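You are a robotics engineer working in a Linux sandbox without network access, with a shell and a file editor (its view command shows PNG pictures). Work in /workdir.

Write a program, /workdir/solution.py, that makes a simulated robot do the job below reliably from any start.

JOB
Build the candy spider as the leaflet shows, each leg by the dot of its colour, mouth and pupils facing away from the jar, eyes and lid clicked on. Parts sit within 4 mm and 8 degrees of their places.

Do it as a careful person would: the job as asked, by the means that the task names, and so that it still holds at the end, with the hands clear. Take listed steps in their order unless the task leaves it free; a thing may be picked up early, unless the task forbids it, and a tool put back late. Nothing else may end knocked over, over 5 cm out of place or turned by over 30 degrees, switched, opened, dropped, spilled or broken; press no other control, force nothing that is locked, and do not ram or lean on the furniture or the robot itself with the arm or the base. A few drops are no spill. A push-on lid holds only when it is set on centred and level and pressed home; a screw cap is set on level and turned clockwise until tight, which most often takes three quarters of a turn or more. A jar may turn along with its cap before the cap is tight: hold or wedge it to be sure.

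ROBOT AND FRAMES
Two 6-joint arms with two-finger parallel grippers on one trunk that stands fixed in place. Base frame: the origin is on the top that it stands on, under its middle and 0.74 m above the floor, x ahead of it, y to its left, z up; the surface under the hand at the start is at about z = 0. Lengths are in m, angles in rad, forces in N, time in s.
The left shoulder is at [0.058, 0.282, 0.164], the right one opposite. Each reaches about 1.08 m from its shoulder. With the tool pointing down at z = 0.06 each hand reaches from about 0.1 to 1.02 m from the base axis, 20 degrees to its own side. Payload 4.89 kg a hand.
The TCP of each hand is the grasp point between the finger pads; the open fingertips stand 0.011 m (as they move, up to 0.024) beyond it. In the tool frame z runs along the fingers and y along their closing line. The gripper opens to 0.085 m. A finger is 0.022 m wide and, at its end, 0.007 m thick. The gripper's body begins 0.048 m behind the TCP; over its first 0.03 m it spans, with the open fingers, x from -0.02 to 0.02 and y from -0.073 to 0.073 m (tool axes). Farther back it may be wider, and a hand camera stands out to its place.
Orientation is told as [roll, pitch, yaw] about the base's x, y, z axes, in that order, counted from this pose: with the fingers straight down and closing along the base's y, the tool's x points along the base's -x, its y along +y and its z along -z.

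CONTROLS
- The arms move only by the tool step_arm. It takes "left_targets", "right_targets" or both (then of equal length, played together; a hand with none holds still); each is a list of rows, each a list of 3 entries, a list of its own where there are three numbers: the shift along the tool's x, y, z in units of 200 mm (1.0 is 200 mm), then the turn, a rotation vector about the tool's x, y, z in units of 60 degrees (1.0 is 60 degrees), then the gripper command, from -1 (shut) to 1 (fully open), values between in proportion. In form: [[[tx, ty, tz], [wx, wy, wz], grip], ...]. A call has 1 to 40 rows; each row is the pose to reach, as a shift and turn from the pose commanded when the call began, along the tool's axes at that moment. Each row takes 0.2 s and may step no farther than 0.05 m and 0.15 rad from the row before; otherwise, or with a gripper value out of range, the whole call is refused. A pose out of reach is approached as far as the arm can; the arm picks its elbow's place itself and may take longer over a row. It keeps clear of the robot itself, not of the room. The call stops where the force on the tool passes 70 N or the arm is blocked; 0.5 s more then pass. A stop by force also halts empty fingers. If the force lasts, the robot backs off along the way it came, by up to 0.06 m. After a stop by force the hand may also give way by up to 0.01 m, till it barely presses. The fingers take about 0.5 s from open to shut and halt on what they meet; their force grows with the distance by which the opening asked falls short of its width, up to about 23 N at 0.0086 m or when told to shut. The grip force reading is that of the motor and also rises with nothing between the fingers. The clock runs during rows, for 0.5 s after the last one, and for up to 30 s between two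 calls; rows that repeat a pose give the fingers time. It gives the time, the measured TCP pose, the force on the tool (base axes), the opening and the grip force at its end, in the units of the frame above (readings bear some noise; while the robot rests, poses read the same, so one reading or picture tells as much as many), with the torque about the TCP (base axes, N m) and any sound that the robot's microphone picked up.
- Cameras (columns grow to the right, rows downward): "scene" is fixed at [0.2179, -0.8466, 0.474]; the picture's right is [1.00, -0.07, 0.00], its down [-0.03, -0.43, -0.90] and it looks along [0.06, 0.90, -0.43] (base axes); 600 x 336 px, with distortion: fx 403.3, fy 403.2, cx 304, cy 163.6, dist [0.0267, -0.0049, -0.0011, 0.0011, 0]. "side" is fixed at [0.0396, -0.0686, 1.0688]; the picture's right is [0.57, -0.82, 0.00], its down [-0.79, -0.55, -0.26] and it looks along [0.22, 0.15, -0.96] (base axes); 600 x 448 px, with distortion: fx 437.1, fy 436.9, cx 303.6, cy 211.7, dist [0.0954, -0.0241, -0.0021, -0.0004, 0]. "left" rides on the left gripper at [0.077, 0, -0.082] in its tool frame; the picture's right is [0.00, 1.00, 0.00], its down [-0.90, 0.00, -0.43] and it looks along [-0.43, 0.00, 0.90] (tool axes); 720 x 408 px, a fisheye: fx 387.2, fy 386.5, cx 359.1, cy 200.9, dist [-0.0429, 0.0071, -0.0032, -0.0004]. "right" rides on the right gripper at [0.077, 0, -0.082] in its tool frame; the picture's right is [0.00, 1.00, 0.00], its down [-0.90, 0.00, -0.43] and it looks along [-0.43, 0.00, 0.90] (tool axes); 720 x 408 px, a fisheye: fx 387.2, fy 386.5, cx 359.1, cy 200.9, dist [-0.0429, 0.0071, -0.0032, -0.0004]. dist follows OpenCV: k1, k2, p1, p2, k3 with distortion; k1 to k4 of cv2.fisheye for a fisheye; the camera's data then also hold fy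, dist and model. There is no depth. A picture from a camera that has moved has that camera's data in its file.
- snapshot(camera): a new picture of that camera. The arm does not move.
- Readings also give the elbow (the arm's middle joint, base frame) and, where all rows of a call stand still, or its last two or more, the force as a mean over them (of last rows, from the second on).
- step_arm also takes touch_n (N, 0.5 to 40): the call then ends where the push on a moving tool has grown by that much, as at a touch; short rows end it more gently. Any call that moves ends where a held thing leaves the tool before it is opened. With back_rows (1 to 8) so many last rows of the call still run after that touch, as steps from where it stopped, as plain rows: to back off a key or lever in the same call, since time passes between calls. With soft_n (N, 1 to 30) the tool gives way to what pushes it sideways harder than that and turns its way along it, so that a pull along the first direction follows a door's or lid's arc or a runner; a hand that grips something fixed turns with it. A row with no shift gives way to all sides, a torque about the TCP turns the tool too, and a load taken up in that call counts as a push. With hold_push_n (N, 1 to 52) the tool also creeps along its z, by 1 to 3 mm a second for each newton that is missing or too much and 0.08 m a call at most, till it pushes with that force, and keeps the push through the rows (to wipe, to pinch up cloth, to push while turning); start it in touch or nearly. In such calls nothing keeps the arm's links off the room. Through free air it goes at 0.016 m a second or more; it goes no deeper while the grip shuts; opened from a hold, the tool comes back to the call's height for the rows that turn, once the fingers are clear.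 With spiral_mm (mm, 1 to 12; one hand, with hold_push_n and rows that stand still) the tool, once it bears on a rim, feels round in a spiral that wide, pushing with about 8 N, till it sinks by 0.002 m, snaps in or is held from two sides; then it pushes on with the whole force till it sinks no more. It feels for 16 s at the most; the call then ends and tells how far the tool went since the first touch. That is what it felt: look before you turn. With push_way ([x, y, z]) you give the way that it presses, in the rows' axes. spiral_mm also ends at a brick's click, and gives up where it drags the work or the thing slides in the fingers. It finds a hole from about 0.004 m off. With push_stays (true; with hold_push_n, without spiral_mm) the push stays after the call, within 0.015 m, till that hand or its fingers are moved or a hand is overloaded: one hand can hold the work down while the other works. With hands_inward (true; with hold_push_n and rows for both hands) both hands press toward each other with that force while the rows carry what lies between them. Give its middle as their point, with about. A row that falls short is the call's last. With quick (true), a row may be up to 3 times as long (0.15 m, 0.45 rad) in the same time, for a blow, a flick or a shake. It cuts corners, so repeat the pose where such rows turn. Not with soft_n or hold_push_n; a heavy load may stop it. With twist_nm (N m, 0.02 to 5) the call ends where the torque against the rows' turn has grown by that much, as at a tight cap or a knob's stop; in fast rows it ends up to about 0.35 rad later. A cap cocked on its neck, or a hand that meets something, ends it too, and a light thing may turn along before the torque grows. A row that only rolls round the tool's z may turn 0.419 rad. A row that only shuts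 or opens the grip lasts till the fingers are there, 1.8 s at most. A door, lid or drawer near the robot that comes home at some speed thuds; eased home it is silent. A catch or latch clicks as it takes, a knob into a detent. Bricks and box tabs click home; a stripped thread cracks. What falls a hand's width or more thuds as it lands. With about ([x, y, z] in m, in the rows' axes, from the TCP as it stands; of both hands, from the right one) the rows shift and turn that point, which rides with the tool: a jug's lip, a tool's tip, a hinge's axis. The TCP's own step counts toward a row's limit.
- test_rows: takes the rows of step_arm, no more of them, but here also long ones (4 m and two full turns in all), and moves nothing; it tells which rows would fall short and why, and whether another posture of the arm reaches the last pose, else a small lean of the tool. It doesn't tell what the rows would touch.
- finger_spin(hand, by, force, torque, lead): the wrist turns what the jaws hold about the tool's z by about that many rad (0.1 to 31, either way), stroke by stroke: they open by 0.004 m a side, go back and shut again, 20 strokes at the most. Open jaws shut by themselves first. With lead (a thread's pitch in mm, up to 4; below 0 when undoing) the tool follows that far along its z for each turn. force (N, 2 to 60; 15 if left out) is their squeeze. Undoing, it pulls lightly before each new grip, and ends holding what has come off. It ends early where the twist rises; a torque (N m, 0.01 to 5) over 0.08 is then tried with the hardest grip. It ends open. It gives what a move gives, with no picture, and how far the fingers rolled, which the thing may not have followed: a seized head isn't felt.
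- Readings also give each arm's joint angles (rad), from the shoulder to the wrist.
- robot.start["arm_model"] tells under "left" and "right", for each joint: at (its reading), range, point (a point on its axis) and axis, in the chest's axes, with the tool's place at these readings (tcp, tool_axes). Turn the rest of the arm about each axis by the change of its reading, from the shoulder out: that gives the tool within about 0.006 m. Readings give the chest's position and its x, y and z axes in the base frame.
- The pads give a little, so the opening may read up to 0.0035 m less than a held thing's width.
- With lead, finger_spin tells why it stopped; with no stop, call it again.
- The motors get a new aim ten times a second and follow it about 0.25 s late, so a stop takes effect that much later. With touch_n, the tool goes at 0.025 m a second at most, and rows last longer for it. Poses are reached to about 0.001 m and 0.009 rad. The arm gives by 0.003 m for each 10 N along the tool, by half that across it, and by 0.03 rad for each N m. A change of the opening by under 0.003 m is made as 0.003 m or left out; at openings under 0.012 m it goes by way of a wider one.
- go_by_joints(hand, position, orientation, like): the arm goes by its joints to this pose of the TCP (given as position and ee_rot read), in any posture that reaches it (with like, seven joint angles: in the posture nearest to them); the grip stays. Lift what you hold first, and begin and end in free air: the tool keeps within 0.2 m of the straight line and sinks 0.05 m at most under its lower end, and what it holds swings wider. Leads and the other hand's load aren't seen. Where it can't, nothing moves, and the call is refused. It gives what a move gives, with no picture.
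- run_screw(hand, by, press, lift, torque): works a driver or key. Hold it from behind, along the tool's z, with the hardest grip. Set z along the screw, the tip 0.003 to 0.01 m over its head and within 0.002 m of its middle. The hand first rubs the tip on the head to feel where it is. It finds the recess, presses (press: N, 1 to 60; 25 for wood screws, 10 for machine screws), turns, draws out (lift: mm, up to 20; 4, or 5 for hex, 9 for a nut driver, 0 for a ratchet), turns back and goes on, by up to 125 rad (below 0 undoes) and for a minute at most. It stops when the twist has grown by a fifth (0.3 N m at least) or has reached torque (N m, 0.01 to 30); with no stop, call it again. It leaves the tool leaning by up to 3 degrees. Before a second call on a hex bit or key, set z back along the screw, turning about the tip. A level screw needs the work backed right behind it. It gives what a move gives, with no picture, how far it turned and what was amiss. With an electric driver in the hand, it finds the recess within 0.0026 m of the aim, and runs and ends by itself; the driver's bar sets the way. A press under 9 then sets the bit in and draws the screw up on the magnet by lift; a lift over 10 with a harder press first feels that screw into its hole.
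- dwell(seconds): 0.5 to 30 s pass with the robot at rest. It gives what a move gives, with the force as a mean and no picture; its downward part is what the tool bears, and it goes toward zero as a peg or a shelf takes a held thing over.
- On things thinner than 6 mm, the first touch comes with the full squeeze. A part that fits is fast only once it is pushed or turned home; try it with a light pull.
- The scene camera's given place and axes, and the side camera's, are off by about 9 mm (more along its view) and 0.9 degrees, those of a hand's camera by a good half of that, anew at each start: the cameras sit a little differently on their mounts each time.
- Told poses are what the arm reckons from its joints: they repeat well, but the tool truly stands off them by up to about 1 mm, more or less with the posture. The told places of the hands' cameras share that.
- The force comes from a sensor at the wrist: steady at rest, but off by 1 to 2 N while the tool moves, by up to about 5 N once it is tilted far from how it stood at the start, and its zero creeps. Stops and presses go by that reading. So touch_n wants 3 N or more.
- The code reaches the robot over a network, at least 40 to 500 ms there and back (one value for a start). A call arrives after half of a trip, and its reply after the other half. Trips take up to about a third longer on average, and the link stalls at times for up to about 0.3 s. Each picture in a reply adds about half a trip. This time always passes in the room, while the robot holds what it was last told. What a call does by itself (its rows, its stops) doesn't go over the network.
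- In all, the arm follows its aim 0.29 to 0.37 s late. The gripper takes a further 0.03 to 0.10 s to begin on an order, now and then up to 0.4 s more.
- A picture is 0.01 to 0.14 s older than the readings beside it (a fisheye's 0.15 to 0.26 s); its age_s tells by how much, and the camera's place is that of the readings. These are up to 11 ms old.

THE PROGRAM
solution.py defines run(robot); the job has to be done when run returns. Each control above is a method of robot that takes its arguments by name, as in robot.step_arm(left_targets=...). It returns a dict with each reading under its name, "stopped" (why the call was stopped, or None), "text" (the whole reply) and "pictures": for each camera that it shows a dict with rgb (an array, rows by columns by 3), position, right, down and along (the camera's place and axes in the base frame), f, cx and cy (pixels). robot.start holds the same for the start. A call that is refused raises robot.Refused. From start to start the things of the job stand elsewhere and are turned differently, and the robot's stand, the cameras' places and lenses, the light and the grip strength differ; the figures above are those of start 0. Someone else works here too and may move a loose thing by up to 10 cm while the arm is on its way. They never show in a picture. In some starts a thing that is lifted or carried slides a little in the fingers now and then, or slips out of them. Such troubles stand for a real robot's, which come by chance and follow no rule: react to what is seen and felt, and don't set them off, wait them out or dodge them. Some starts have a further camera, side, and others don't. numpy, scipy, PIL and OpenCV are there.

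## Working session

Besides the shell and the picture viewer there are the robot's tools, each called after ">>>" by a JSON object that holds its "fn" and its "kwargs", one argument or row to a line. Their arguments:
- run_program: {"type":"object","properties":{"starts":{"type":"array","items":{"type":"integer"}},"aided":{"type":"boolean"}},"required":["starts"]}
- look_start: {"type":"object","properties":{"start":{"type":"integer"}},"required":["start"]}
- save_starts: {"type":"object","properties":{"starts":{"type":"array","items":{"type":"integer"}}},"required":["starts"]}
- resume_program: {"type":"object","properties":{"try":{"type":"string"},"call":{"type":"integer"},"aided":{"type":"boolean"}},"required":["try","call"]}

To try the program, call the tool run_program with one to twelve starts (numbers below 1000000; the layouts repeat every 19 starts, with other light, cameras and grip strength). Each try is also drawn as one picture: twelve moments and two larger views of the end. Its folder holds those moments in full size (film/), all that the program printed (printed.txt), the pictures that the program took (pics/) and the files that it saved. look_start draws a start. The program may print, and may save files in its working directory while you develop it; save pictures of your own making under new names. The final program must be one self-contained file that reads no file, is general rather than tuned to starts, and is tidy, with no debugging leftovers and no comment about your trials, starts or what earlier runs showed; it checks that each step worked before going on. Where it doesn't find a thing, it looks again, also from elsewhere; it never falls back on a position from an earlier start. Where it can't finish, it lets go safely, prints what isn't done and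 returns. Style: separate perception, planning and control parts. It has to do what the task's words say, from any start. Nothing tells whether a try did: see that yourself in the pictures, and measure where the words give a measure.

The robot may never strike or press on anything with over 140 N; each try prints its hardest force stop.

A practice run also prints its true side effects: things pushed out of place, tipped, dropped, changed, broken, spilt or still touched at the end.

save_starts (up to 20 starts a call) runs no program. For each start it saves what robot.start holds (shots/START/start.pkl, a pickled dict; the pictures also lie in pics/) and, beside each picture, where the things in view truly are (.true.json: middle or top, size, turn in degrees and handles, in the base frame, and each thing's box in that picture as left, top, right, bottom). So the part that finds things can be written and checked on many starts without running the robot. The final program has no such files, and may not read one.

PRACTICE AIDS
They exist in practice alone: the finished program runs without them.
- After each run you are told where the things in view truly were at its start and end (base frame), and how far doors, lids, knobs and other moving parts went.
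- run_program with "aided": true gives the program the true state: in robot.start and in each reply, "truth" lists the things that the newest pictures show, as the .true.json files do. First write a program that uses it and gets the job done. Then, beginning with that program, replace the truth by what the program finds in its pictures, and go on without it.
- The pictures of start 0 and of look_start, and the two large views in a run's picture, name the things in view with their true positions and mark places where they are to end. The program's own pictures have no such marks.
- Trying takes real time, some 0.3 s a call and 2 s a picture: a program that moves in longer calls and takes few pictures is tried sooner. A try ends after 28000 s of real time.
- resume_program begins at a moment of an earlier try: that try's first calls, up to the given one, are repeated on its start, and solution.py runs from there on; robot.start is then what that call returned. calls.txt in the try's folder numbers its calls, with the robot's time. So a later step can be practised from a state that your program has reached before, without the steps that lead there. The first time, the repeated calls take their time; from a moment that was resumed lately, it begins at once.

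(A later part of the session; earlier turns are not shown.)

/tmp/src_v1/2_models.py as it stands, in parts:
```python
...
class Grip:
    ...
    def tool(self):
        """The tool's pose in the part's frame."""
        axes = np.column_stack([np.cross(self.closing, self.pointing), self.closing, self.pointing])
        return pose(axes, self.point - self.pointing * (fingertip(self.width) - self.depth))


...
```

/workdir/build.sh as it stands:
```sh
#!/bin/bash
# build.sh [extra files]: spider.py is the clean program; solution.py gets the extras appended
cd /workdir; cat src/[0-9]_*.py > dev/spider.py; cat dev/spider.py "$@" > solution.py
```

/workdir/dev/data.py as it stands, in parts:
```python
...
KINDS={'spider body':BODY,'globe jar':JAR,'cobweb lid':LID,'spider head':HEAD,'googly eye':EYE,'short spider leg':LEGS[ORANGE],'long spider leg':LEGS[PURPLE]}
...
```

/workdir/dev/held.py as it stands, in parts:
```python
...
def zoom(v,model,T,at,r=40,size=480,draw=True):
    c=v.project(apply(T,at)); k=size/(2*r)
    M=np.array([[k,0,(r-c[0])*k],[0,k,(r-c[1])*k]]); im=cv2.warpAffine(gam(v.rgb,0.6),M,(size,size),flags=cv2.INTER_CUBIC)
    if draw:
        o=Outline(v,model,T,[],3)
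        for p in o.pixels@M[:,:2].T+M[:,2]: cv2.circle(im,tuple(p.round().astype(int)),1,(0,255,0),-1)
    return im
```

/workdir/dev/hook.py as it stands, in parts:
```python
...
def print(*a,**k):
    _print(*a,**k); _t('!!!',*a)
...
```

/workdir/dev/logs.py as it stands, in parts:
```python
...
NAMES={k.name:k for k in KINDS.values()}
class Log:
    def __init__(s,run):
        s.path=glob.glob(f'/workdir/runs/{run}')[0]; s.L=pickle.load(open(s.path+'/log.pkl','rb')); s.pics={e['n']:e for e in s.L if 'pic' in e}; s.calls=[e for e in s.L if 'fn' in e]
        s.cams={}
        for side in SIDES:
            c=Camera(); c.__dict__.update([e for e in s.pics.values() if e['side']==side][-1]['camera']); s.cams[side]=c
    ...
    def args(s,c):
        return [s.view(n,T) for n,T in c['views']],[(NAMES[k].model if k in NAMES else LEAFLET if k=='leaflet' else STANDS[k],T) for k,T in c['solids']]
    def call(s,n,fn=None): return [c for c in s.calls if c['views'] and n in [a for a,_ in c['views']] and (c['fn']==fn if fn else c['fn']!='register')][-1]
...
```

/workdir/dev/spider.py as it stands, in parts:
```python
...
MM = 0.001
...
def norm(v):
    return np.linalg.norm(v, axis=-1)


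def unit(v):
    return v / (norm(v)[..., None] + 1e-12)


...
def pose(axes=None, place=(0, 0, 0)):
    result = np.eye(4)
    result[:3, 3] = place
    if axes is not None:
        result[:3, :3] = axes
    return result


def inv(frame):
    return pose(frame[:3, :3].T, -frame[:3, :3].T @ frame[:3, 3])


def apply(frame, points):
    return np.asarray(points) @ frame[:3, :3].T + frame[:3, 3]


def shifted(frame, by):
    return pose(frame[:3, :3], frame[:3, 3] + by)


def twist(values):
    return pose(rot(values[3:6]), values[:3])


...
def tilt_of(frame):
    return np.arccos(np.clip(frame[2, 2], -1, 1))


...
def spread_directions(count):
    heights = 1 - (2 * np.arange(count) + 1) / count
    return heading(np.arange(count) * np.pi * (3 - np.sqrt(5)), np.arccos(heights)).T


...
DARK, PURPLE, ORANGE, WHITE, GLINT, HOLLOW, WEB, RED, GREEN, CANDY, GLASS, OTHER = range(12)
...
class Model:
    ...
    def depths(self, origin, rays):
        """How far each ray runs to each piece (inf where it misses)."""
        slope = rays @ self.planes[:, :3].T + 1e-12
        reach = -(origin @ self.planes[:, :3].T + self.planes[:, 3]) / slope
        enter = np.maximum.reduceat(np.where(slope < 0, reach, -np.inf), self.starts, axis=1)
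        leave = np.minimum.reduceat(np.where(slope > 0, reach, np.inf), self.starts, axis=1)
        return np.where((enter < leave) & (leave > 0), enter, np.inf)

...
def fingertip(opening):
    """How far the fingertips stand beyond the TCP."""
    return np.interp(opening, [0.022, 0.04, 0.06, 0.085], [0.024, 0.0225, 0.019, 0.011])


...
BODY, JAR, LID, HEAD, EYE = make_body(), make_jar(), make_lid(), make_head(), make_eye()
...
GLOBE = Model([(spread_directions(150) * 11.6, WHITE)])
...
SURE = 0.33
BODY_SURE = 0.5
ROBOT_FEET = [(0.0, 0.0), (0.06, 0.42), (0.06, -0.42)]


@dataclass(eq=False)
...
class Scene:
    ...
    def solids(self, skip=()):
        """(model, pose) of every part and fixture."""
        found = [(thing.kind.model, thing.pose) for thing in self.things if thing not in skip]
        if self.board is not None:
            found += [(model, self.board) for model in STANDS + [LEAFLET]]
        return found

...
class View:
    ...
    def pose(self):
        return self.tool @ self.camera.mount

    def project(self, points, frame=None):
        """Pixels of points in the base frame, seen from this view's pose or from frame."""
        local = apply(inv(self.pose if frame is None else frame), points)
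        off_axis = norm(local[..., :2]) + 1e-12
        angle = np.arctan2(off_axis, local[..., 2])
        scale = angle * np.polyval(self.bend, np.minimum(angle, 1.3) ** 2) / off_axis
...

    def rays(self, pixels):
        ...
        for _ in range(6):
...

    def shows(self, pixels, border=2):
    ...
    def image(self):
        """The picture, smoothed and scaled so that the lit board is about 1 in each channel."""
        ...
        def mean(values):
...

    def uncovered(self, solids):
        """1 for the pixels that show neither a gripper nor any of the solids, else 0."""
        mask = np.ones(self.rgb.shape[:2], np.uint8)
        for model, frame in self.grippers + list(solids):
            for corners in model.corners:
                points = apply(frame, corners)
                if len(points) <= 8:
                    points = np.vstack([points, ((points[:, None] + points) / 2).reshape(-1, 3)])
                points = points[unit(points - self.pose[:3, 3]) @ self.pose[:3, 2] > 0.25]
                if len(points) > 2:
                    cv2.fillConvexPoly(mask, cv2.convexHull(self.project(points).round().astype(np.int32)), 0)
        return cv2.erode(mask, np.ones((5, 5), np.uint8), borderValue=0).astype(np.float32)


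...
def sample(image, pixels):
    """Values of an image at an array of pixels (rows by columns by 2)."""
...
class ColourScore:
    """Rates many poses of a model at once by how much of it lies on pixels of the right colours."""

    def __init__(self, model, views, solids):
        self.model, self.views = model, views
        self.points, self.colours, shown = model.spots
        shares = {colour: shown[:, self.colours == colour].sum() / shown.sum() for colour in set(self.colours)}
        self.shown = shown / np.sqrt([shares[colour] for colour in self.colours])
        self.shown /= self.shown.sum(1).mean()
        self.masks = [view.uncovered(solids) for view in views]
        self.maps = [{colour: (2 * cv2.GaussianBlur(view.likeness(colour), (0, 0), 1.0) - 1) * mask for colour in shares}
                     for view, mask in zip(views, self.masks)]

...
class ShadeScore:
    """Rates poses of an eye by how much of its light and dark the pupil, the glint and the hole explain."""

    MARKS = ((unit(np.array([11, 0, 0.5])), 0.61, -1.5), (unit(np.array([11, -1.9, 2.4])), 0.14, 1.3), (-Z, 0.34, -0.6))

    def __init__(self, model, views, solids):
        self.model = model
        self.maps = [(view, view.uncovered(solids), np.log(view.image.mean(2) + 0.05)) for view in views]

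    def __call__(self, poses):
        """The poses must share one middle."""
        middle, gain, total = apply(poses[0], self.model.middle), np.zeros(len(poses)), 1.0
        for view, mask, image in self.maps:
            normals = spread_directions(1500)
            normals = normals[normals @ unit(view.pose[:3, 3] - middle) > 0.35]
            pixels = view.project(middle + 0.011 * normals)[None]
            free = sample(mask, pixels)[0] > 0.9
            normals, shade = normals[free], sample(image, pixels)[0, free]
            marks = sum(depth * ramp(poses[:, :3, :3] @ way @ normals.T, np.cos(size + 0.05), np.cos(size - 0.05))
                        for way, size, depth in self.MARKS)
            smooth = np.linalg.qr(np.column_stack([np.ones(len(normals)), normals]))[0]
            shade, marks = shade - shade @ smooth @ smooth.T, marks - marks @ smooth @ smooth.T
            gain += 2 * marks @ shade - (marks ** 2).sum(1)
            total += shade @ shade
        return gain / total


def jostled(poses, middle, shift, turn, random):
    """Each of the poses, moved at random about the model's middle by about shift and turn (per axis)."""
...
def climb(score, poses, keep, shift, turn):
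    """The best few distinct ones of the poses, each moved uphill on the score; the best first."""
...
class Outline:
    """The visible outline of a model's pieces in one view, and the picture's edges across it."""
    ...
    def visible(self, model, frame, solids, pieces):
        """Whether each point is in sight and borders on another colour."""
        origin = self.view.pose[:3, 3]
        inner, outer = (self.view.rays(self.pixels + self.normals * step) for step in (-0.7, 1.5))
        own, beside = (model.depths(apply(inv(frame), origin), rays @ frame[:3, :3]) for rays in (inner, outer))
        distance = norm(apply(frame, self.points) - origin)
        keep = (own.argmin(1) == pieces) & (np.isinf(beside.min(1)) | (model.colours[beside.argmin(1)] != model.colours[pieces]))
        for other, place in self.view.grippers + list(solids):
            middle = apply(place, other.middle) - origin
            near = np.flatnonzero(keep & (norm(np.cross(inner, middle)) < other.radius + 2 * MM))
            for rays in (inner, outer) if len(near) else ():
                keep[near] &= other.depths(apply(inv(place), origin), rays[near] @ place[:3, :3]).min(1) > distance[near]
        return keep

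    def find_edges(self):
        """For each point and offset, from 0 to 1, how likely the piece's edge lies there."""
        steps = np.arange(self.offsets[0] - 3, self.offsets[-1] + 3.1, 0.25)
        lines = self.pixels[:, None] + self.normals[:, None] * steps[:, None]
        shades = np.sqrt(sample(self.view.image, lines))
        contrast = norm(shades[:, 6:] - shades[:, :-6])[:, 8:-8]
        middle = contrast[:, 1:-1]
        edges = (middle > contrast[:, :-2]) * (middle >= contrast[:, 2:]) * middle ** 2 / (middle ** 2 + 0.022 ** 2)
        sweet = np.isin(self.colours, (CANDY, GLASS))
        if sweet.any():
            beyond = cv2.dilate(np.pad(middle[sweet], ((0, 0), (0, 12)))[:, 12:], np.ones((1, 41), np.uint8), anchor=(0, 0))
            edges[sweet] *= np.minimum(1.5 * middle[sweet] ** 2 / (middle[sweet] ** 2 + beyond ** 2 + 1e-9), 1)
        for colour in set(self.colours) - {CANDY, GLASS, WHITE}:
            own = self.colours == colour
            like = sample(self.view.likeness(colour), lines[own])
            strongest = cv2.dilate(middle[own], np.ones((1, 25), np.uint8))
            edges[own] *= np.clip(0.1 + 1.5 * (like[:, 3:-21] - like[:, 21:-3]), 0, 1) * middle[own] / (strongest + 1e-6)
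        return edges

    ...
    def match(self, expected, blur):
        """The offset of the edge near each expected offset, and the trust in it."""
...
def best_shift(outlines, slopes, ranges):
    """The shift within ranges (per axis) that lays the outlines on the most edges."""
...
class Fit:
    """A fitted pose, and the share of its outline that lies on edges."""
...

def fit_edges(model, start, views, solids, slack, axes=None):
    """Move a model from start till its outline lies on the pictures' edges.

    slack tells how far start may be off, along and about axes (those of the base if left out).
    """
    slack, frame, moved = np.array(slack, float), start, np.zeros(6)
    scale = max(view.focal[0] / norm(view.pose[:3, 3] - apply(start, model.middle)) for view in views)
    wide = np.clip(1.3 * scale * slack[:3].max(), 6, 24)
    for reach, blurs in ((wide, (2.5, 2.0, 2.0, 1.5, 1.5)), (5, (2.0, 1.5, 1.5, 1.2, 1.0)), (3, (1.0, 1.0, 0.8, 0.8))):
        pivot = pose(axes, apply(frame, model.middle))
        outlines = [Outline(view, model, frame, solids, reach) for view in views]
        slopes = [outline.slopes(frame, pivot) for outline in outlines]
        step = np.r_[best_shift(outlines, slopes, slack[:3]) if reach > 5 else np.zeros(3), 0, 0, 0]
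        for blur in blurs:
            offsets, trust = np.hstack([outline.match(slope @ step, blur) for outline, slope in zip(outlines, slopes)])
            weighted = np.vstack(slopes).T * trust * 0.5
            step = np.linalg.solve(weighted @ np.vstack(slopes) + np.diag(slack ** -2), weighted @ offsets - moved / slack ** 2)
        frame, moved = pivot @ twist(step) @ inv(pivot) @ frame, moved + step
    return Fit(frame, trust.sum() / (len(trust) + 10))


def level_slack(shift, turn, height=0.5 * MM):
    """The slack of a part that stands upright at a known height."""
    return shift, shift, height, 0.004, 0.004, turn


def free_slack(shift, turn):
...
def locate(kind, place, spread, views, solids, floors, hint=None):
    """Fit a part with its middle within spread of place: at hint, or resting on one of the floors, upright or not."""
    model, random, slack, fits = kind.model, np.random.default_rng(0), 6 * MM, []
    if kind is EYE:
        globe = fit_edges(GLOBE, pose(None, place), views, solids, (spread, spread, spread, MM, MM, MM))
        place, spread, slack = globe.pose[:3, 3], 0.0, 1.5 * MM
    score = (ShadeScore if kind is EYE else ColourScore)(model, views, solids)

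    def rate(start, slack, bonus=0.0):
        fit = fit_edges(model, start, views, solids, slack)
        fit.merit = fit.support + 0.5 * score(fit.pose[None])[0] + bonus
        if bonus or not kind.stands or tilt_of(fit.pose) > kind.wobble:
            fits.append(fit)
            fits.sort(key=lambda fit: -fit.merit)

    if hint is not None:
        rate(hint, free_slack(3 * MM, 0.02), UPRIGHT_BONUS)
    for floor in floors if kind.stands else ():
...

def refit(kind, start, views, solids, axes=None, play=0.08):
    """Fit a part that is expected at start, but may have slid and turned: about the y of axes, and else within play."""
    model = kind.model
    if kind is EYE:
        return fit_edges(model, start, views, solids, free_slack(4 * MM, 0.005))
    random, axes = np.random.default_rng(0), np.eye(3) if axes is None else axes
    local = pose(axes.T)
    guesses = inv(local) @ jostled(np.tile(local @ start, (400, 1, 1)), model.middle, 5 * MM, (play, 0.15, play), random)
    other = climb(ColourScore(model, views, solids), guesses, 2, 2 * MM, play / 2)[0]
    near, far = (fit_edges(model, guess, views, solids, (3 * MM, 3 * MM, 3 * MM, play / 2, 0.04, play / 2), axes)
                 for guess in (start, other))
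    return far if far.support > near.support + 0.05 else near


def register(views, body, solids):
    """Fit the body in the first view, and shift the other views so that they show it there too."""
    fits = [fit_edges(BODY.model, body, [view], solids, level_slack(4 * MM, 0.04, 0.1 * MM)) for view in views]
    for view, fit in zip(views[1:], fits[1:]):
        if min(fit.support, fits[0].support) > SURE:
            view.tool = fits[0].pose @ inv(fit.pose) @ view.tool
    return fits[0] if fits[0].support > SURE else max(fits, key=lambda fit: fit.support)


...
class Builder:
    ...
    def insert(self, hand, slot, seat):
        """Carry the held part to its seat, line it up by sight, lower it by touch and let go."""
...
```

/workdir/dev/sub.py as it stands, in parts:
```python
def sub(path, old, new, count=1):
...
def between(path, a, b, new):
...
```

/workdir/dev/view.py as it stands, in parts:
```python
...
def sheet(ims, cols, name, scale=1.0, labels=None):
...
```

View /workdir/v/o.png

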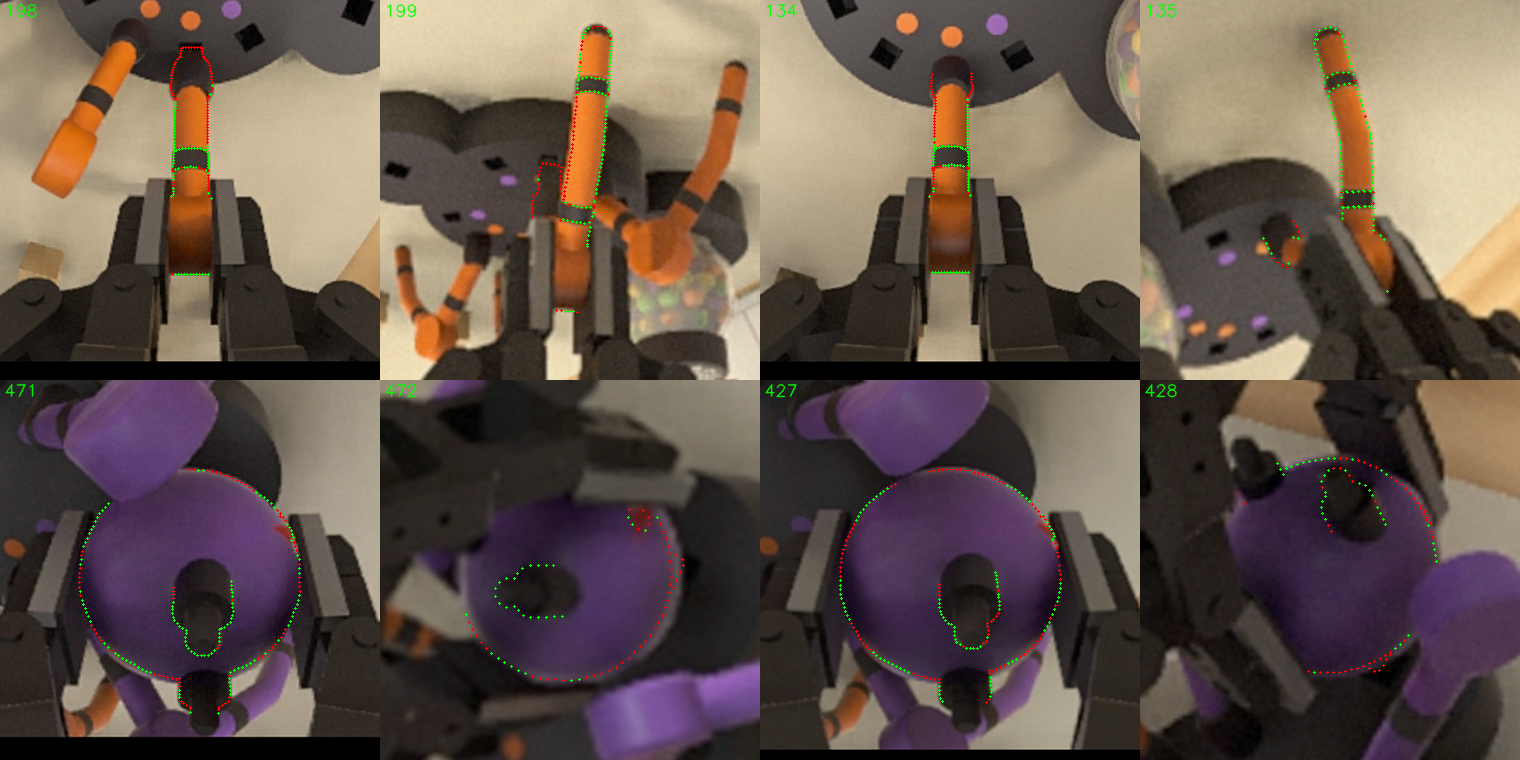

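```bash
cd /workdir && cp -r src /tmp/src_v2 && cat dev/sub.py && ./py - <<'EOF'
from sub import *
between('p','def fit_edges(','def level_slack(','''def fit_edges(model, start, views, solids, slack, pivot=None, firm=None):
    """Move a model from start till its outline lies on the pictures' edges.

    slack tells how far start may be off, along and about the axes of pivot (the base's axes at the
    model's middle if left out). With firm, start is off by no more than that unless the edges show
    so clearly. Each picture may be a little shifted, and show the outline a little wide or narrow.
    """
    own = pose(None, apply(start, model.middle)) if pivot is None else pivot
    loose = np.r_[slack, np.tile(PICTURE_SLACK, len(views)) * (1 + 1.5 * (CANDY in model.colours))]
    frame, slack, moved = start, loose.copy(), np.zeros(len(loose))
    scale = max(view.focal[0] / norm(view.pose[:3, 3] - apply(start, model.middle)) for view in views)
    wide = np.clip(1.3 * scale * slack[:3].max(), 6, 24)
    for stage, (reach, blurs) in enumerate(((wide, (2.5, 2, 2, 1.5, 1.5)), (5, (2, 1.5, 1.5, 1.2, 1)), (4, (1, 1, 1, 0.8, 0.8)))):
        pivot = shifted(own, own[:3, :3] @ moved[:3])
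        outlines = [Outline(view, model, frame, solids, reach) for view in views]
        slopes = [np.hstack([outline.slopes(frame, pivot), np.kron(row, np.insert(outline.normals, 2, 1, axis=1))])
                  for outline, row in zip(outlines, np.eye(len(views)))]
        step, moved[6:] = np.r_[np.zeros(6), moved[6:]], 0
        if stage == 0:
            step[:3] = best_shift(outlines, slopes, slack[:3])
        for blur in blurs:
            offsets, trust = np.hstack([outline.match(slope @ step, blur) for outline, slope in zip(outlines, slopes)])
            weighted = np.vstack(slopes).T * trust * 0.5
            if firm is not None and stage > 0:
                slack[:6] = np.minimum(np.hypot(firm, DOUBT * (moved + step)[:6]), loose[:6])
            step = np.linalg.solve(weighted @ np.vstack(slopes) + np.diag(slack ** -2), weighted @ offsets - moved / slack ** 2)
        frame, moved = pivot @ twist(step) @ inv(pivot) @ frame, moved + step
    return Fit(frame, trust.sum() / (len(trust) + 10))


''')
sub('p','BODY_SURE = 0.5\n','BODY_SURE = 0.5\nPICTURE_SLACK = 1.0, 1.0, 0.4\nDOUBT = 0.6\n')
between('p','def refit(','def register(','''def refit(kind, start, views, solids, pivot, firm):
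    """Fit a part that should be within firm of start, but may have slid, and turned most easily about the y of pivot."""
    model = kind.model
    slack = np.array(firm) + (3 * MM, 3 * MM, 3 * MM, firm[3], 0.04, firm[5])
    if kind is EYE:
        return fit_edges(model, start, views, solids, free_slack(4 * MM, 0.005), pivot, firm)
    local, random = pose(pivot[:3, :3].T), np.random.default_rng(0)
    guesses = inv(local) @ jostled(np.tile(local @ start, (400, 1, 1)), model.middle, 5 * MM, 3 * slack[3:], random)
    other = climb(ColourScore(model, views, solids), guesses, 2, 2 * MM, slack[3])[0]
    near = fit_edges(model, start, views, solids, slack, pivot, firm)
    far = fit_edges(model, other, views, solids, slack, pivot)
    return far if far.support > near.support + 0.07 else near


''')
# depth-aware visibility
sub('p','''    def uncovered(self, solids):''','''    def reaches(self, rays, distances, solids):
        """Whether each ray gets as far as its distance without meeting a gripper or one of the solids."""
        origin, free = self.pose[:3, 3], np.ones(len(rays), bool)
        for model, frame in self.grippers + list(solids):
            near = free & (norm(np.cross(rays, apply(frame, model.middle) - origin)) < model.radius)
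            if near.any():
                free[near] = model.depths(apply(inv(frame), origin), rays[near] @ frame[:3, :3]).min(1) > distances[near]
        return free

    def uncovered(self, solids):''')
between('p','''        for other, place in self.view.grippers + list(solids):
            middle = apply(place''','''    def find_edges(''','''        for rays in (inner, outer):
            keep[keep] = self.view.reaches(rays[keep], distance[keep], solids)
        return keep

''')
between('p','''    def __init__(self, model, views, solids):
        self.model = model
        self.maps = [(view''','''            marks = sum(''','''    def __init__(self, model, views, solids, middle):
        self.model, self.seen = model, []
        for view in views:
            normals = spread_directions(1500)
            normals = normals[normals @ unit(view.pose[:3, 3] - middle) > 0.35]
            pixels, sight = view.project(middle + 0.011 * normals), middle + 0.012 * normals - view.pose[:3, 3]
            free = view.shows(pixels) & view.reaches(unit(sight), norm(sight), solids)
            if free.sum() > 20:
                self.seen.append((normals[free], sample(np.log(view.image.mean(2) + 0.05), pixels[None, free])[0]))

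    def __call__(self, poses):
        gain, total = np.zeros(len(poses)), 1.0
        for normals, shade in self.seen:
''')
sub('p','''    if kind is EYE:
        globe = fit_edges(GLOBE, pose(None, place), views, solids, (spread, spread, spread, MM, MM, MM))
        place, spread, slack = globe.pose[:3, 3], 0.0, 1.5 * MM
    score = (ShadeScore if kind is EYE else ColourScore)(model, views, solids)
''','''    if kind is EYE:
        globe = fit_edges(GLOBE, pose(None, place), views, solids, (spread, spread, spread, MM, MM, MM))
        place, spread, slack = globe.pose[:3, 3], 0.0, 1.5 * MM
        score = ShadeScore(model, views, solids, place)
    else:
        score = ColourScore(model, views, solids)
''')
sub('p','"""Rates poses of an eye by how much','"""Rates turns of an eye at middle by how much')
EOF
./build.sh; cat > dev/t_eye2.py <<'EOF'
from logs import *
import sys
def err(kind,T,views):
    tr=[t for v in views for t in (v.truth or []) if KINDS.get(t['name']) is kind]
    if not tr: return None
    mid=apply(T,kind.model.middle); t=min(tr[::-1],key=lambda t:norm(np.array(t['centre'])-mid))
    yaw=np.degrees(np.arctan2(T[1,0],T[0,0]))-(t['yaw']+(90 if kind is BODY else 0 if 'leg' in kind.name else -90))
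    return (mid-t['centre'])*1000,(yaw+180)%360-180,np.degrees(tilt_of(T)),t['tilt']
if __name__=='__main__':
  for run in sys.argv[2:]:
    L=Log(run)
    for c in L.calls:
        if c['fn']=='locate' and c['kind']==sys.argv[1]:
            V,S=L.args(c); k=NAMES[c['kind']]; e0=err(k,c['out'],V)
            f=locate(k,c['place'],c['spread'],V,S,c['floors'],c['hint']); e=err(k,f.pose,V)
            print(run[-6:],V[0].n,len(V),f'z{f.pose[2,3]:.3f} s{c["support"]:.2f}->{f.support:.2f} m{f.merit:.2f}',e[0].round(1),f'yaw {e[1]:.1f} tilt {e[2]:.0f}/{e[3]}' if e else '')
EOF
./py dev/t_eye2.py eye 018_start1 018_start2 018_start3 | awk '{print}' | cut -c1-110
```

```text
def sub(path, old, new, count=1):
    path='/workdir/src/'+{'g':'1_geometry','m':'2_models','p':'3_perception','q':'4_planning','c':'5_control','j':'6_job'}[path]+'.py' if len(path)==1 else path
    s=open(path).read(); assert old in s, (path, old); open(path,'w').write(s.replace(old,new,count))
def between(path, a, b, new):
    path='/workdir/src/'+{'g':'1_geometry','m':'2_models','p':'3_perception','q':'4_planning','c':'5_control','j':'6_job'}[path]+'.py'
    s=open(path).read(); i=s.index(a); j=s.index(b,i+1) if b else len(s); open(path,'w').write(s[:i]+new+s[j:])
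start1 3 3 z0.020 s0.65->0.70 m0.88 [-0.5 -0.8 -0.6] yaw 55.3 tilt 107/0
start1 3 3 z0.024 s0.59->0.65 m0.99 [-1.4 -0.1  3.9] yaw 71.1 tilt 107/0
start1 378 4 z0.006 s0.62->0.73 m1.11 [-0.2 -0.   0. ] yaw -0.3 tilt 0/0
start1 407 3 z0.074 s0.48->0.66 m1.07 [0.4 0.6 0.6] yaw 0.5 tilt 0/0
start1 413 4 z0.077 s0.52->0.55 m0.83 [0.5 1.  1.1] yaw -3.8 tilt 44/0
start1 413 4 z0.006 s0.26->0.21 m0.27 [ 50.4 -50.  -66.8] yaw 85.0 tilt 0/0
start1 413 4 z0.006 s0.24->0.28 m0.32 [ 76.9 -50.7 -67. ] yaw 113.9 tilt 0/0
start1 509 4 z0.006 s0.58->0.68 m0.98 [-0.1 -0.1  0.1] yaw 0.8 tilt 0/0
start1 509 4 z0.007 s0.19->0.18 m0.22 [101.5 -38.1   0.6] yaw 11.7 tilt 0/0
start1 543 3 z0.074 s0.58->0.68 m1.11 [0.2 0.3 0.8] yaw 0.2 tilt 0/0
start1 557 4 z0.017 s0.46->0.54 m0.68 [-0.5  0.8 -0.1] yaw 175.2 tilt 88/90
start1 565 4 z0.016 s0.53->0.65 m0.84 [0.7 0.3 0.3] yaw 86.7 tilt 83/90
start1 565 4 z0.022 s0.17->0.23 m0.23 [  82.2 -105.6   -4.8] yaw 122.9 tilt 155/90
start1 581 4 z0.017 s0.58->0.72 m0.83 [0.7 0.4 0. ] yaw 87.6 tilt 89/90
start1 581 4 z0.024 s0.23->0.24 m0.25 [-97.9  85.3   3.7] yaw 158.5 tilt 104/90
start1 596 4 z0.016 s0.57->0.63 m0.84 [0.6 0.3 0.3] yaw 86.2 tilt 81/90
start1 596 4 z0.013 s0.30->0.28 m0.33 [-48.8 115.7   2.4] yaw 108.1 tilt 56/90
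start1 611 4 z0.017 s0.59->0.70 m0.80 [0.6 0.5 0.1] yaw 88.6 tilt 90/90
start1 611 4 z0.024 s0.18->0.23 m0.23 [-97.8  82.8   3.5] yaw -178.4 tilt 106/90
start1 627 4 z0.017 s0.54->0.68 m0.74 [ 0.7  0.5 -0.1] yaw 87.8 tilt 88/90
start1 641 4 z0.017 s0.56->0.65 m0.76 [ 0.5  0.4 -0.1] yaw 85.8 tilt 89/90
start1 641 4 z0.000 s0.18->0.19 m0.23 [-94.3 105.7  -6. ] yaw 129.2 tilt 0/90
start1 660 4 z0.006 s0.52->0.70 m0.97 [0.3 0.7 0.3] yaw 1.1 tilt 0/0
start1 691 3 z0.073 s0.56->0.70 m1.09 [-0.4  0.7  0.3] yaw 1.0 tilt 0/0
start1 697 4 z0.076 s0.48->0.51 m0.75 [-0.   0.4  0.7] yaw -1.3 tilt 41/0
start1 697 4 z0.010 s0.27->0.24 m0.23 [ 30.  -54.8 -66.8] yaw -6.8 tilt 56/0
start1 697 4 z0.006 s0.20->0.18 m0.21 [ 62.8 -69.2 -66. ] yaw 117.6 tilt 0/0
start1 706 4 z0.076 s0.44->0.58 m0.89 [-0.2  0.6  0.9] yaw -1.8 tilt 39/0
start1 706 4 z0.026 s0.30->0.31 m0.40 [ 30.9 -46.2 -58.6] yaw -49.1 tilt 97/0
start1 706 4 z0.012 s0.24->0.35 m0.35 [ 70.6 -59.8 -64.9] yaw 121.8 tilt 55/0
start2 5 3 z0.018 s0.62->0.65 m0.93 [-0.1 -0.4 -1.2] yaw 75.8 tilt 103/0
start2 5 3 z0.020 s0.57->0.69 m0.81 [-0.1  0.2  0.2] yaw 2.4 tilt 102/0
start2 559 4 z0.006 s0.59->0.71 m1.10 [-0.5  0.1 -0.2] yaw -0.7 tilt 0/0
start2 559 4 z0.025 s0.24->0.30 m0.30 [-127.2   61.9    2.7] yaw 19.2 tilt 117/0
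start2 589 3 z0.073 s0.55->0.73 m1.19 [ 0.3  0.1 -0.1] yaw 0.4 tilt 0/0
start2 604 4 z0.006 s0.60->0.67 m1.04 [-0.3 -0.3 -0.3] yaw 0.9 tilt 0/0
start2 604 4 z0.026 s0.36->0.37 m0.52 [ 25.8 -74.7   1.3] yaw 20.2 tilt 131/0
start2 640 4 z0.073 s0.63->0.67 m0.71 [0.1 0.4 0.4] yaw 0.9 tilt 1/0
start2 640 4 z0.022 s0.20->0.27 m0.41 [ 37.2  36.8 -70.4] yaw -46.5 tilt 136/0
start2 640 4 z0.029 s0.26->0.28 m0.35 [ 86.8 -38.2 -58.5] yaw -17.5 tilt 111/0
start2 676 3 z0.072 s0.50->0.74 m1.20 [-0.2  0.1 -0.6] yaw 0.9 tilt 0/0
start2 682 4 z0.082 s0.50->0.55 m0.90 [-0.1  0.5 -0. ] yaw 2.6 tilt 80/0
start2 682 4 z0.012 s0.38->0.33 m0.32 [ 78.6  95.6 -73.9] yaw 168.6 tilt 101/0
start2 682 4 z0.009 s0.37->0.37 m0.48 [ 51.  -55.3 -76.3] yaw -79.7 tilt 103/0
start2 774 4 z0.021 s0.56->0.66 m0.83 [ 0.6  0.1 -0.4] yaw 147.7 tilt 112/109
start2 794 4 z0.014 s0.59->0.63 m0.86 [-0.3 -0.2 -0.6] yaw 53.8 tilt 79/77
start2 794 4 z0.027 s0.27->0.26 m0.24 [-129.5  -36.1    8. ] yaw -86.0 tilt 101/77
start2 802 4 z0.014 s0.58->0.66 m0.83 [-0.1  0.2 -0.6] yaw 48.1 tilt 76/77
start2 822 4 z0.006 s0.60->0.71 m0.78 [-0.2  0.1 -0.5] yaw 0.5 tilt 0/0
start2 853 3 z0.073 s0.56->0.73 m1.18 [-0.1 -0.5 -0.5] yaw 0.4 tilt 0/0
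start3 3 3 z0.019 s0.61->0.68 m0.93 [-0.8  0.5 -0.7] yaw 45.9 tilt 104/0
start3 3 3 z0.019 s0.49->0.56 m0.76 [-1.2  0.8 -1.5] yaw -73.1 tilt 107/0
start3 395 4 z0.006 s0.63->0.72 m0.99 [-0.  -0.1  0.2] yaw 0.3 tilt 0/0
start3 425 3 z0.074 s0.53->0.69 m1.11 [-0.6 -0.5  0.5] yaw -1.1 tilt 0/0
start3 431 4 z0.079 s0.49->0.50 m0.76 [-0.2  0.   1. ] yaw 0.9 tilt 54/0
start3 431 4 z0.006 s0.26->0.28 m0.32 [ 94.2  88.2 -66.9] yaw 157.3 tilt 0/0
start3 431 4 z0.028 s0.40->0.28 m0.28 [ 96.8 -61.  -59.4] yaw 107.9 tilt 107/0
start3 508 4 z0.006 s0.57->0.70 m1.05 [-0.  -0.3  0.1] yaw 0.3 tilt 0/0
start3 537 3 z0.074 s0.57->0.67 m1.11 [0.3 0.4 0.6] yaw -0.2 tilt 0/0
start3 551 4 z0.017 s0.16->0.19 m0.18 [-13.5  18.    2.7] yaw -23.7 tilt 75/144
start3 573 3 z0.015 s0.60->0.64 m0.64 [-1.2 -0.  -0.6] yaw 12.2 tilt 81/144
start3 581 4 z0.026 s0.56->0.59 m0.73 [-0.  -0.4  0.3] yaw 179.6 tilt 142/144
start3 600 4 z0.019 s0.58->0.64 m0.79 [-0.4  0.1 -0.3] yaw -86.8 tilt 101/90
start3 621 4 z0.006 s0.56->0.62 m0.93 [ 0.2 -0.7  0.1] yaw -1.4 tilt 0/0
start3 621 4 z0.012 s0.21->0.23 m0.23 [  83.3 -101.9   -1.2] yaw -165.1 tilt 69/0
start3 649 3 z0.073 s0.52->0.66 m1.06 [-0.4  0.1 -0. ] yaw 0.8 tilt 0/0
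start3 655 4 z0.079 s0.43->0.53 m0.69 [-0.3  0.   0.7] yaw -3.8 tilt 58/0
start3 655 4 z0.030 s0.25->0.28 m0.31 [104.4  57.3 -57.9] yaw 155.3 tilt 109/0
start3 655 4 z0.006 s0.25->0.30 m0.34 [ 45.5 -57.1 -65.8] yaw -166.3 tilt 0/0
start3 678 4 z0.017 s0.57->0.63 m0.78 [ 0.3 -0.   0. ] yaw 92.6 tilt 92/90
start3 700 4 z0.006 s0.57->0.71 m1.01 [ 0.6 -0.2  0.2] yaw -0.6 tilt 0/0
start3 700 4 z0.014 s0.16->0.16 m0.16 [60.5 25.8 -1.1] yaw 104.7 tilt 80/0
start3 733 3 z0.073 s0.49->0.68 m1.04 [-0.5  0.3  0.3] yaw 0.4 tilt 0/0
start3 740 4 z0.084 s0.53->0.61 m0.88 [-0.3  1.   0.5] yaw 1.1 tilt 85/0
start3 740 4 z0.017 s0.27->0.32 m0.33 [ 47.9  46.6 -68.1] yaw -145.3 tilt 98/0
start3 740 4 z0.021 s0.22->0.23 m0.23 [-52.6  19.5 -58.1] yaw -38.6 tilt 63/0
start3 760 4 z0.018 s0.56->0.61 m0.74 [-0.3 -0.6  0.1] yaw 94.7 tilt 97/90
start3 782 4 z0.006 s0.61->0.68 m1.05 [ 0.6 -0.7  0. ] yaw -0.3 tilt 0/0
start3 782 4 z0.010 s0.15->0.16 m0.16 [58.7 30.6 -4.6] yaw 91.8 tilt 77/0
start3 811 3 z0.073 s0.50->0.69 m1.06 [-0.4  0.2  0.2] yaw 0.6 tilt 0/0
start3 818 4 z0.084 s0.52->0.61 m0.84 [-0.4  0.9  0.7] yaw 1.5 tilt 86/0
start3 818 4 z0.019 s0.23->0.26 m0.32 [ 46.9  45.1 -61.5] yaw -50.2 tilt 71/0
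start3 818 4 z0.018 s0.18->0.21 m0.23 [-54.6  18.5 -60.9] yaw -102.6 tilt 61/0
```

```bash
cd /workdir && cat > dev/t_hold.py <<'EOF'
from t_eye2 import *
import spider
def firm_of(k): 
    play={'head':0.015}.get(k.name,0.002 if 'leg' in k.name else 0.008)
    return np.array([0.5*MM,0.3*MM,0.5*MM,play,max(play,0.006),play])
def held(run,names,first=2):
    L=Log(run); count=0
    for c in L.calls:
        if c['fn']=='confirm': count=0
        if c['fn']=='refit' and c['more'] and any(n in c['kind'] for n in names):
            count+=1
            if count<=first: yield L,c
def tipdev(k,start,T,tool): 
    tip=k.model.outline[:,2].min()*Z
    return (apply(T,tip)-apply(start,tip))@tool[:3,:3]*1000
def pivot_of(L,c): 
    e=L.pics[c['views'][0][0]]; return e['tool']@pose(None,Z*(fingertip(e['width'])-0.011))
if __name__=='__main__':
  for run in sys.argv[2:]:
    for L,c in held(run,sys.argv[1].split(','),1):
        V,S=L.args(c); k=NAMES[c['kind']]; P=pivot_of(L,c); f=refit(k,c['start'],V,S,P,firm_of(k))
        out=f'{run[-6:]} {V[0].n} {k.name[:6]} s{c["support"]:.2f}->{f.support:.2f} old {tipdev(k,c["start"],c["out"],P).round(1)} new {tipdev(k,c["start"],f.pose,P).round(1)} |'
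        for d in ((0.003,0,0,0,0,0),(0,0,0.003,0,0,0),(0,0,0,0,0.05,0),(0,0,0.002,0,-0.03,0)):
            st=P@twist(-np.array(d))@inv(P)@c['start']; g=refit(k,st,V,S,P,firm_of(k)); out+=f' {tipdev(k,c["start"],g.pose,P)[[0,2]].round(1)}'
        print(out,flush=True)
EOF
./py dev/t_hold.py leg 018_start1 018_start2 018_start3;  ./py dev/t_hold.py jar,lid,head,eye 018_start1 018_start2 018_start3
```

```text
start1 130 orange s0.52->0.55 old [ 0.6  0.  -0.4] new [ 0.2  0.  -0.1] | [ 0.2 -0.1] [ 0.3 -0.4] [ 0.3 -0.2] [ 1.6 -1.1]
start1 151 orange s0.54->0.55 old [ 0.9  0.  -1.2] new [ 0.3 -0.1 -0.4] | [ 0.3 -0.4] [ 0.8 -1.2] [ 0.3 -0.4] [ 1.4 -1.5]
start1 172 orange s0.43->0.45 old [ 0.4 -0.1 -0.7] new [ 0.7 -0.1 -0.5] | [ 0.7 -0.5] [ 0.7 -1. ] [-0.2 -0.1] [ 2.6 -2. ]
start1 194 orange s0.42->0.43 old [ 2.9  0.  -2.2] new [ 0.9  0.1 -0.9] | [ 0.9 -0.9] [ 1.3 -1.5] [ 2.9 -2.2] [ 2.5 -2.2]
start1 258 purple s0.58->0.62 old [-0.2  0.4 -0.2] new [ 0.5  0.3 -0.2] | [ 0.5 -0.2] [ 0.4 -0.4] [ 0.2 -0.1] [ 0.6 -0.6]
start1 280 purple s0.47->0.53 old [ 0.5  0.2 -0.4] new [ 0.2  0.1 -0. ] | [ 0.3 -0. ] [ 0.3 -0.4] [-0.6  2.1] [ 0.8 -1. ]
start1 300 purple s0.60->0.65 old [ 0.4  0.1 -2.1] new [ 0.4 -0.2 -0.2] | [ 0.5 -0.3] [ 0.4 -1.9] [ 0.2 -0.4] [ 0.6 -1.5]
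start1 321 purple s0.59->0.65 old [-0.7  0.2 -1. ] new [ 0.2  0.1 -0.6] | [-0.1 -0.4] [ 0.3 -1. ] [ 0.2 -0.6] [ 0.5 -1.1]
start2 247 orange s0.55->0.56 old [ 0.3  0.1 -0.3] new [ 0.2  0.1 -0.1] | [ 0.  -0.1] [ 0.2 -0.5] [-0.  -0.1] [ 1.3 -1.1]
start2 266 orange s0.52->0.54 old [ 0.3  0.1 -0.8] new [ 0.2  0.  -0.4] | [-0.1 -0.2] [ 0.7 -1.3] [ 0.4 -0.4] [ 1.6 -1.7]
start2 287 orange s0.46->0.47 old [-0.4 -0.   0. ] new [ 0.4 -0.  -0.2] | [ 0.4 -0.2] [ 0.5 -0.4] [ 1.7 -0.8] [ 2.1 -1.3]
start2 309 orange s0.53->0.53 old [ 1.1  0.1 -0.4] new [ 0.9  0.1 -0.2] | [ 0.8 -0.2] [ 0.8 -0.1] [ 1.7 -1. ] [ 1.9 -1.2]
start2 333 purple s0.51->0.53 old [ 0.   0.  -0.2] new [ 0.2  0.  -0.2] | [ 0.2 -0.2] [ 0.4 -0.5] [-3.1  1.3] [ 2.4 -1.5]
start2 354 purple s0.48->0.53 old [-1.8  0.1  0.7] new [0.  0.2 0. ] | [-0.  0.] [ 0.1 -0.3] [-1.   0.5] [ 1.3 -1. ]
start2 376 purple s0.55->0.58 old [ 0.3  0.1 -0.4] new [ 0.5  0.  -0.1] | [ 0.5 -0.2] [ 0.6 -0.6] [ 0.5 -0.2] [ 1.  -1.1]
start2 398 purple s0.62->0.67 old [-0.7  0.1 -0.4] new [-0.   0.  -0.1] | [-0.2 -0.1] [ 0.  -0.3] [-0.  -0.1] [ 0.3 -0.5]
start3 167 orange s0.55->0.57 old [ 1.5 -0.  -1.1] new [ 0.2 -0.  -0.2] | [ 0.2 -0.2] [ 0.4 -0.5] [ 0.4 -0.3] [ 1.3 -1.1]
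start3 189 orange s0.51->0.55 old [ 0.1  0.  -0.5] new [ 0.2  0.  -0.4] | [-0.2 -0.1] [ 0.5 -1.1] [ 0.3 -0.4] [ 1.2 -1.4]
start3 210 orange s0.42->0.45 old [-1.2  0.1  0.2] new [ 0.7 -0.1 -0.5] | [ 0.2 -0.4] [ 1.  -1.1] [ 1.9 -1.1] [ 2.1 -1.7]
start3 233 orange s0.45->0.49 old [ 2.9  0.3 -1.4] new [ 0.5  0.2 -0.1] | [ 0.5 -0.1] [ 0.8 -0.5] [ 1.7 -0.7] [ 2.3 -1.3]
start3 260 purple s0.49->0.50 old [ 2.8 -0.4 -1.8] new [ 2.6 -0.3 -1.5] | [ 0.4 -0.4] [ 2.6 -1.8] [ 3.1 -1.7] [ 2.6 -1.9]
start3 309 purple s0.47->0.52 old [-1.1 -0.3  0.4] new [0.4 0.1 0. ] | [0.3 0. ] [0.3 0. ] [ 0.8 -0.2] [ 2.2 -1.1]
start3 330 purple s0.57->0.58 old [ 0.1 -0.3  0. ] new [ 0.4 -0.2 -0.1] | [ 0.5 -0.1] [ 0.5 -0.5] [ 0.3 -0.1] [ 0.7 -0.6]
start3 352 purple s0.62->0.65 old [-0.1 -0.3 -0.2] new [ 0.1 -0.1 -0.3] | [-0.3 -0.1] [ 0.2 -0.7] [-0.  -0.3] [ 0.3 -0.8]
start1 72 jar s0.45->0.54 old [-1.5 -0.5 -0.6] new [-0.2 -0.4 -1.9] | [-2.6 -0.5] [-0. -3.] [-3.  -0.5] [ 0.8 -2.3]
start1 103 lid s0.41->0.50 old [0.1 0.2 2. ] new [ 0.6 -0.1  1. ] | [0.9 0.8] [0.4 1.3] [0.1 1.4] [0.9 1. ]
start1 357 head s0.46->0.50 old [ 1.1 -1.2 -2.3] new [ 0.7 -2.4 -1.6] | [ 0.6 -1.6] [ 1.  -2.3] [ 0.4 -1.6] [ 0.8 -1.9]
start1 395 eye s0.57->0.63 old [-0.5  0.4  1.6] new [-0.1  0.1  0.4] | [-0.4  0.5] [-0.1  0.5] [-0.7  0.4] [0.3 0.4]
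start1 433 eye s0.40->0.40 old [ 0.8 -0.5  0.7] new [-0.   0.6 -0. ] | [-1.5  3.1] [ 0.2 -1. ] [-0.9  1.7] [0.7 1. ]
start1 529 eye s0.44->0.54 old [ 0.2  0.3 -0. ] new [ 0.2  0.1 -0. ] | [0.2 0. ] [ 0.3 -0.3] [-0.4 -0. ] [ 0.7 -0.4]
start1 680 eye s0.64->0.67 old [ 0.3 -0.1  0.4] new [ 0.2 -0.1  0.2] | [0.2 0.2] [0.3 0.2] [-0.4  0.1] [0.7 0.1]
start2 72 jar s0.42->0.60 old [ 0.9 -0.  -2.7] new [ 0.2 -0.2 -2.1] | [-1. -0.] [ 0.3 -3. ] [-2.3 -0.2] [ 0.7 -2.2]
start2 220 lid s0.49->0.52 old [ 0.3  0.1 -0.1] new [0.3 0.  0. ] | [ 0.3 -0. ] [ 0.4 -0.4] [-0.3  0.2] [ 1.  -0.9]
start2 427 head s0.37->0.39 old [1.2 0.  0.7] new [0.7 0.2 0.5] | [0.7 0.5] [0.5 0.6] [0.6 0.4] [1.1 0.6]
start2 467 head s0.41->0.44 old [ 2.4 -0.2 -1.3] new [ 1.3  0.  -0.7] | [ 2.  -0.7] [ 1.3 -1.4] [ 1.2 -0.7] [ 2.3 -1.3]
start2 547 head s0.40->0.43 old [0.  0.2 0.4] new [-0.   0.   0.1] | [-0.4  0.2] [-0.  -0.1] [-0.3  0. ] [ 0.2 -0.2]
start2 578 eye s0.51->0.62 old [-0.9 -0.1  0.6] new [-0.5 -0.   0. ] | [-1.2  0.2] [-0.4 -0.2] [-1.   0.1] [ 0.  -0.4]
start2 625 eye s0.60->0.60 old [0.4 0.  1.1] new [0.3 0.  0.7] | [0.4 0.7] [0.3 1. ] [-0.3  0.7] [0.7 0.9]
start2 660 eye s0.61->0.64 old [-0.5  0.2  2.7] new [-0.2  0.1  1.9] | [-0.6  2.2] [ 2.5 -2. ] [-0.8  2.1] [ 2.7 -1.8]
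start2 699 eye s0.49->0.58 old [ 1.3 -0.3 -1. ] new [ 0.4 -0.1 -0.3] | [ 0.7 -0.2] [ 2.1 -2. ] [-0.2 -0.4] [ 2.  -1.5]
start2 841 eye s0.64->0.66 old [-0.1  0.1  1.5] new [0.7 0.1 0.1] | [-0.1  1.1] [ 0.8 -0.1] [ 0.2 -0.1] [0.3 1.4]
start3 70 jar s0.49->0.56 old [-1.4  0.2 -2. ] new [-0.2 -0.1 -2. ] | [-2.7 -0.7] [-0.1 -3.1] [-2.5 -0.5] [ 0.5 -2.3]
start3 139 lid s0.65->0.67 old [0.4 0.1 0.1] new [0.3 0.  0.1] | [0.3 0.1] [ 0.3 -0. ] [-0.   0.1] [ 0.5 -0.2]
start3 381 head s0.35->0.35 old [-0.4  0.2  0.7] new [-0.1  0.1  0.3] | [-0.3  0.5] [-0.1  0.5] [-1.1  0.6] [0.4 0.1]
start3 414 eye s0.54->0.55 old [-1.2 -0.4  1. ] new [-0.2 -0.2  0.7] | [-1.2  0.4] [-0.3 -0.3] [-0.8  0.8] [ 0.2 -0.3]
start3 451 eye s0.51->0.52 old [ 2.3  0.3 -1.4] new [ 1.2 -0.4  1.3] | [ 1.4 -0.1] [ 2.5 -1.8] [ 0.6 -0. ] [ 2.8 -1.7]
start3 526 eye s0.57->0.56 old [-0.4 -0.9  0.9] new [-0.1 -0.6  0.6] | [-2.8  3.7] [-0.2  0.8] [-0.7  0.6] [-0.1 -0. ]
start3 637 eye s0.59->0.56 old [-0.9  0.4  1.7] new [-0.2  0.   0.5] | [-0.7  0.8] [-0.2  0.7] [-0.9  0.6] [0.1 0.5]
start3 717 eye s0.57->0.62 old [ 0.9 -0.1  0.2] new [ 0.7 -0.   0.1] | [0.8 0.1] [ 0.8 -0.1] [ 0.1 -0. ] [ 1.2 -0.2]
start3 799 eye s0.63->0.64 old [ 0.2 -0.  -0.5] new [ 0.1 -0.  -0.3] | [ 0.1 -0.3] [ 0.2 -0.9] [-0.5 -0.4] [ 0.7 -1. ]
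```

```bash
cd /workdir && ./py - <<'EOF'
from t_hold import *
from held import zoom
ims=[];lab=[]
for run,n in (('018_start1',72),('018_start2',72),('018_start3',70)):
    L=Log(run); c=L.call(n,'refit'); V,S=L.args(c)
    for v in V:
        r=0.055*387/norm(v.pose[:3,3]-apply(c['start'],JAR.model.middle))
        ims.append(zoom(v,JAR.model,c['start'],JAR.model.middle,r,500)); lab.append(v.n)
sheet(ims[::2]+ims[1::2],3,'o',1,lab[::2]+lab[1::2])
EOF
```

```text
(no output)
```

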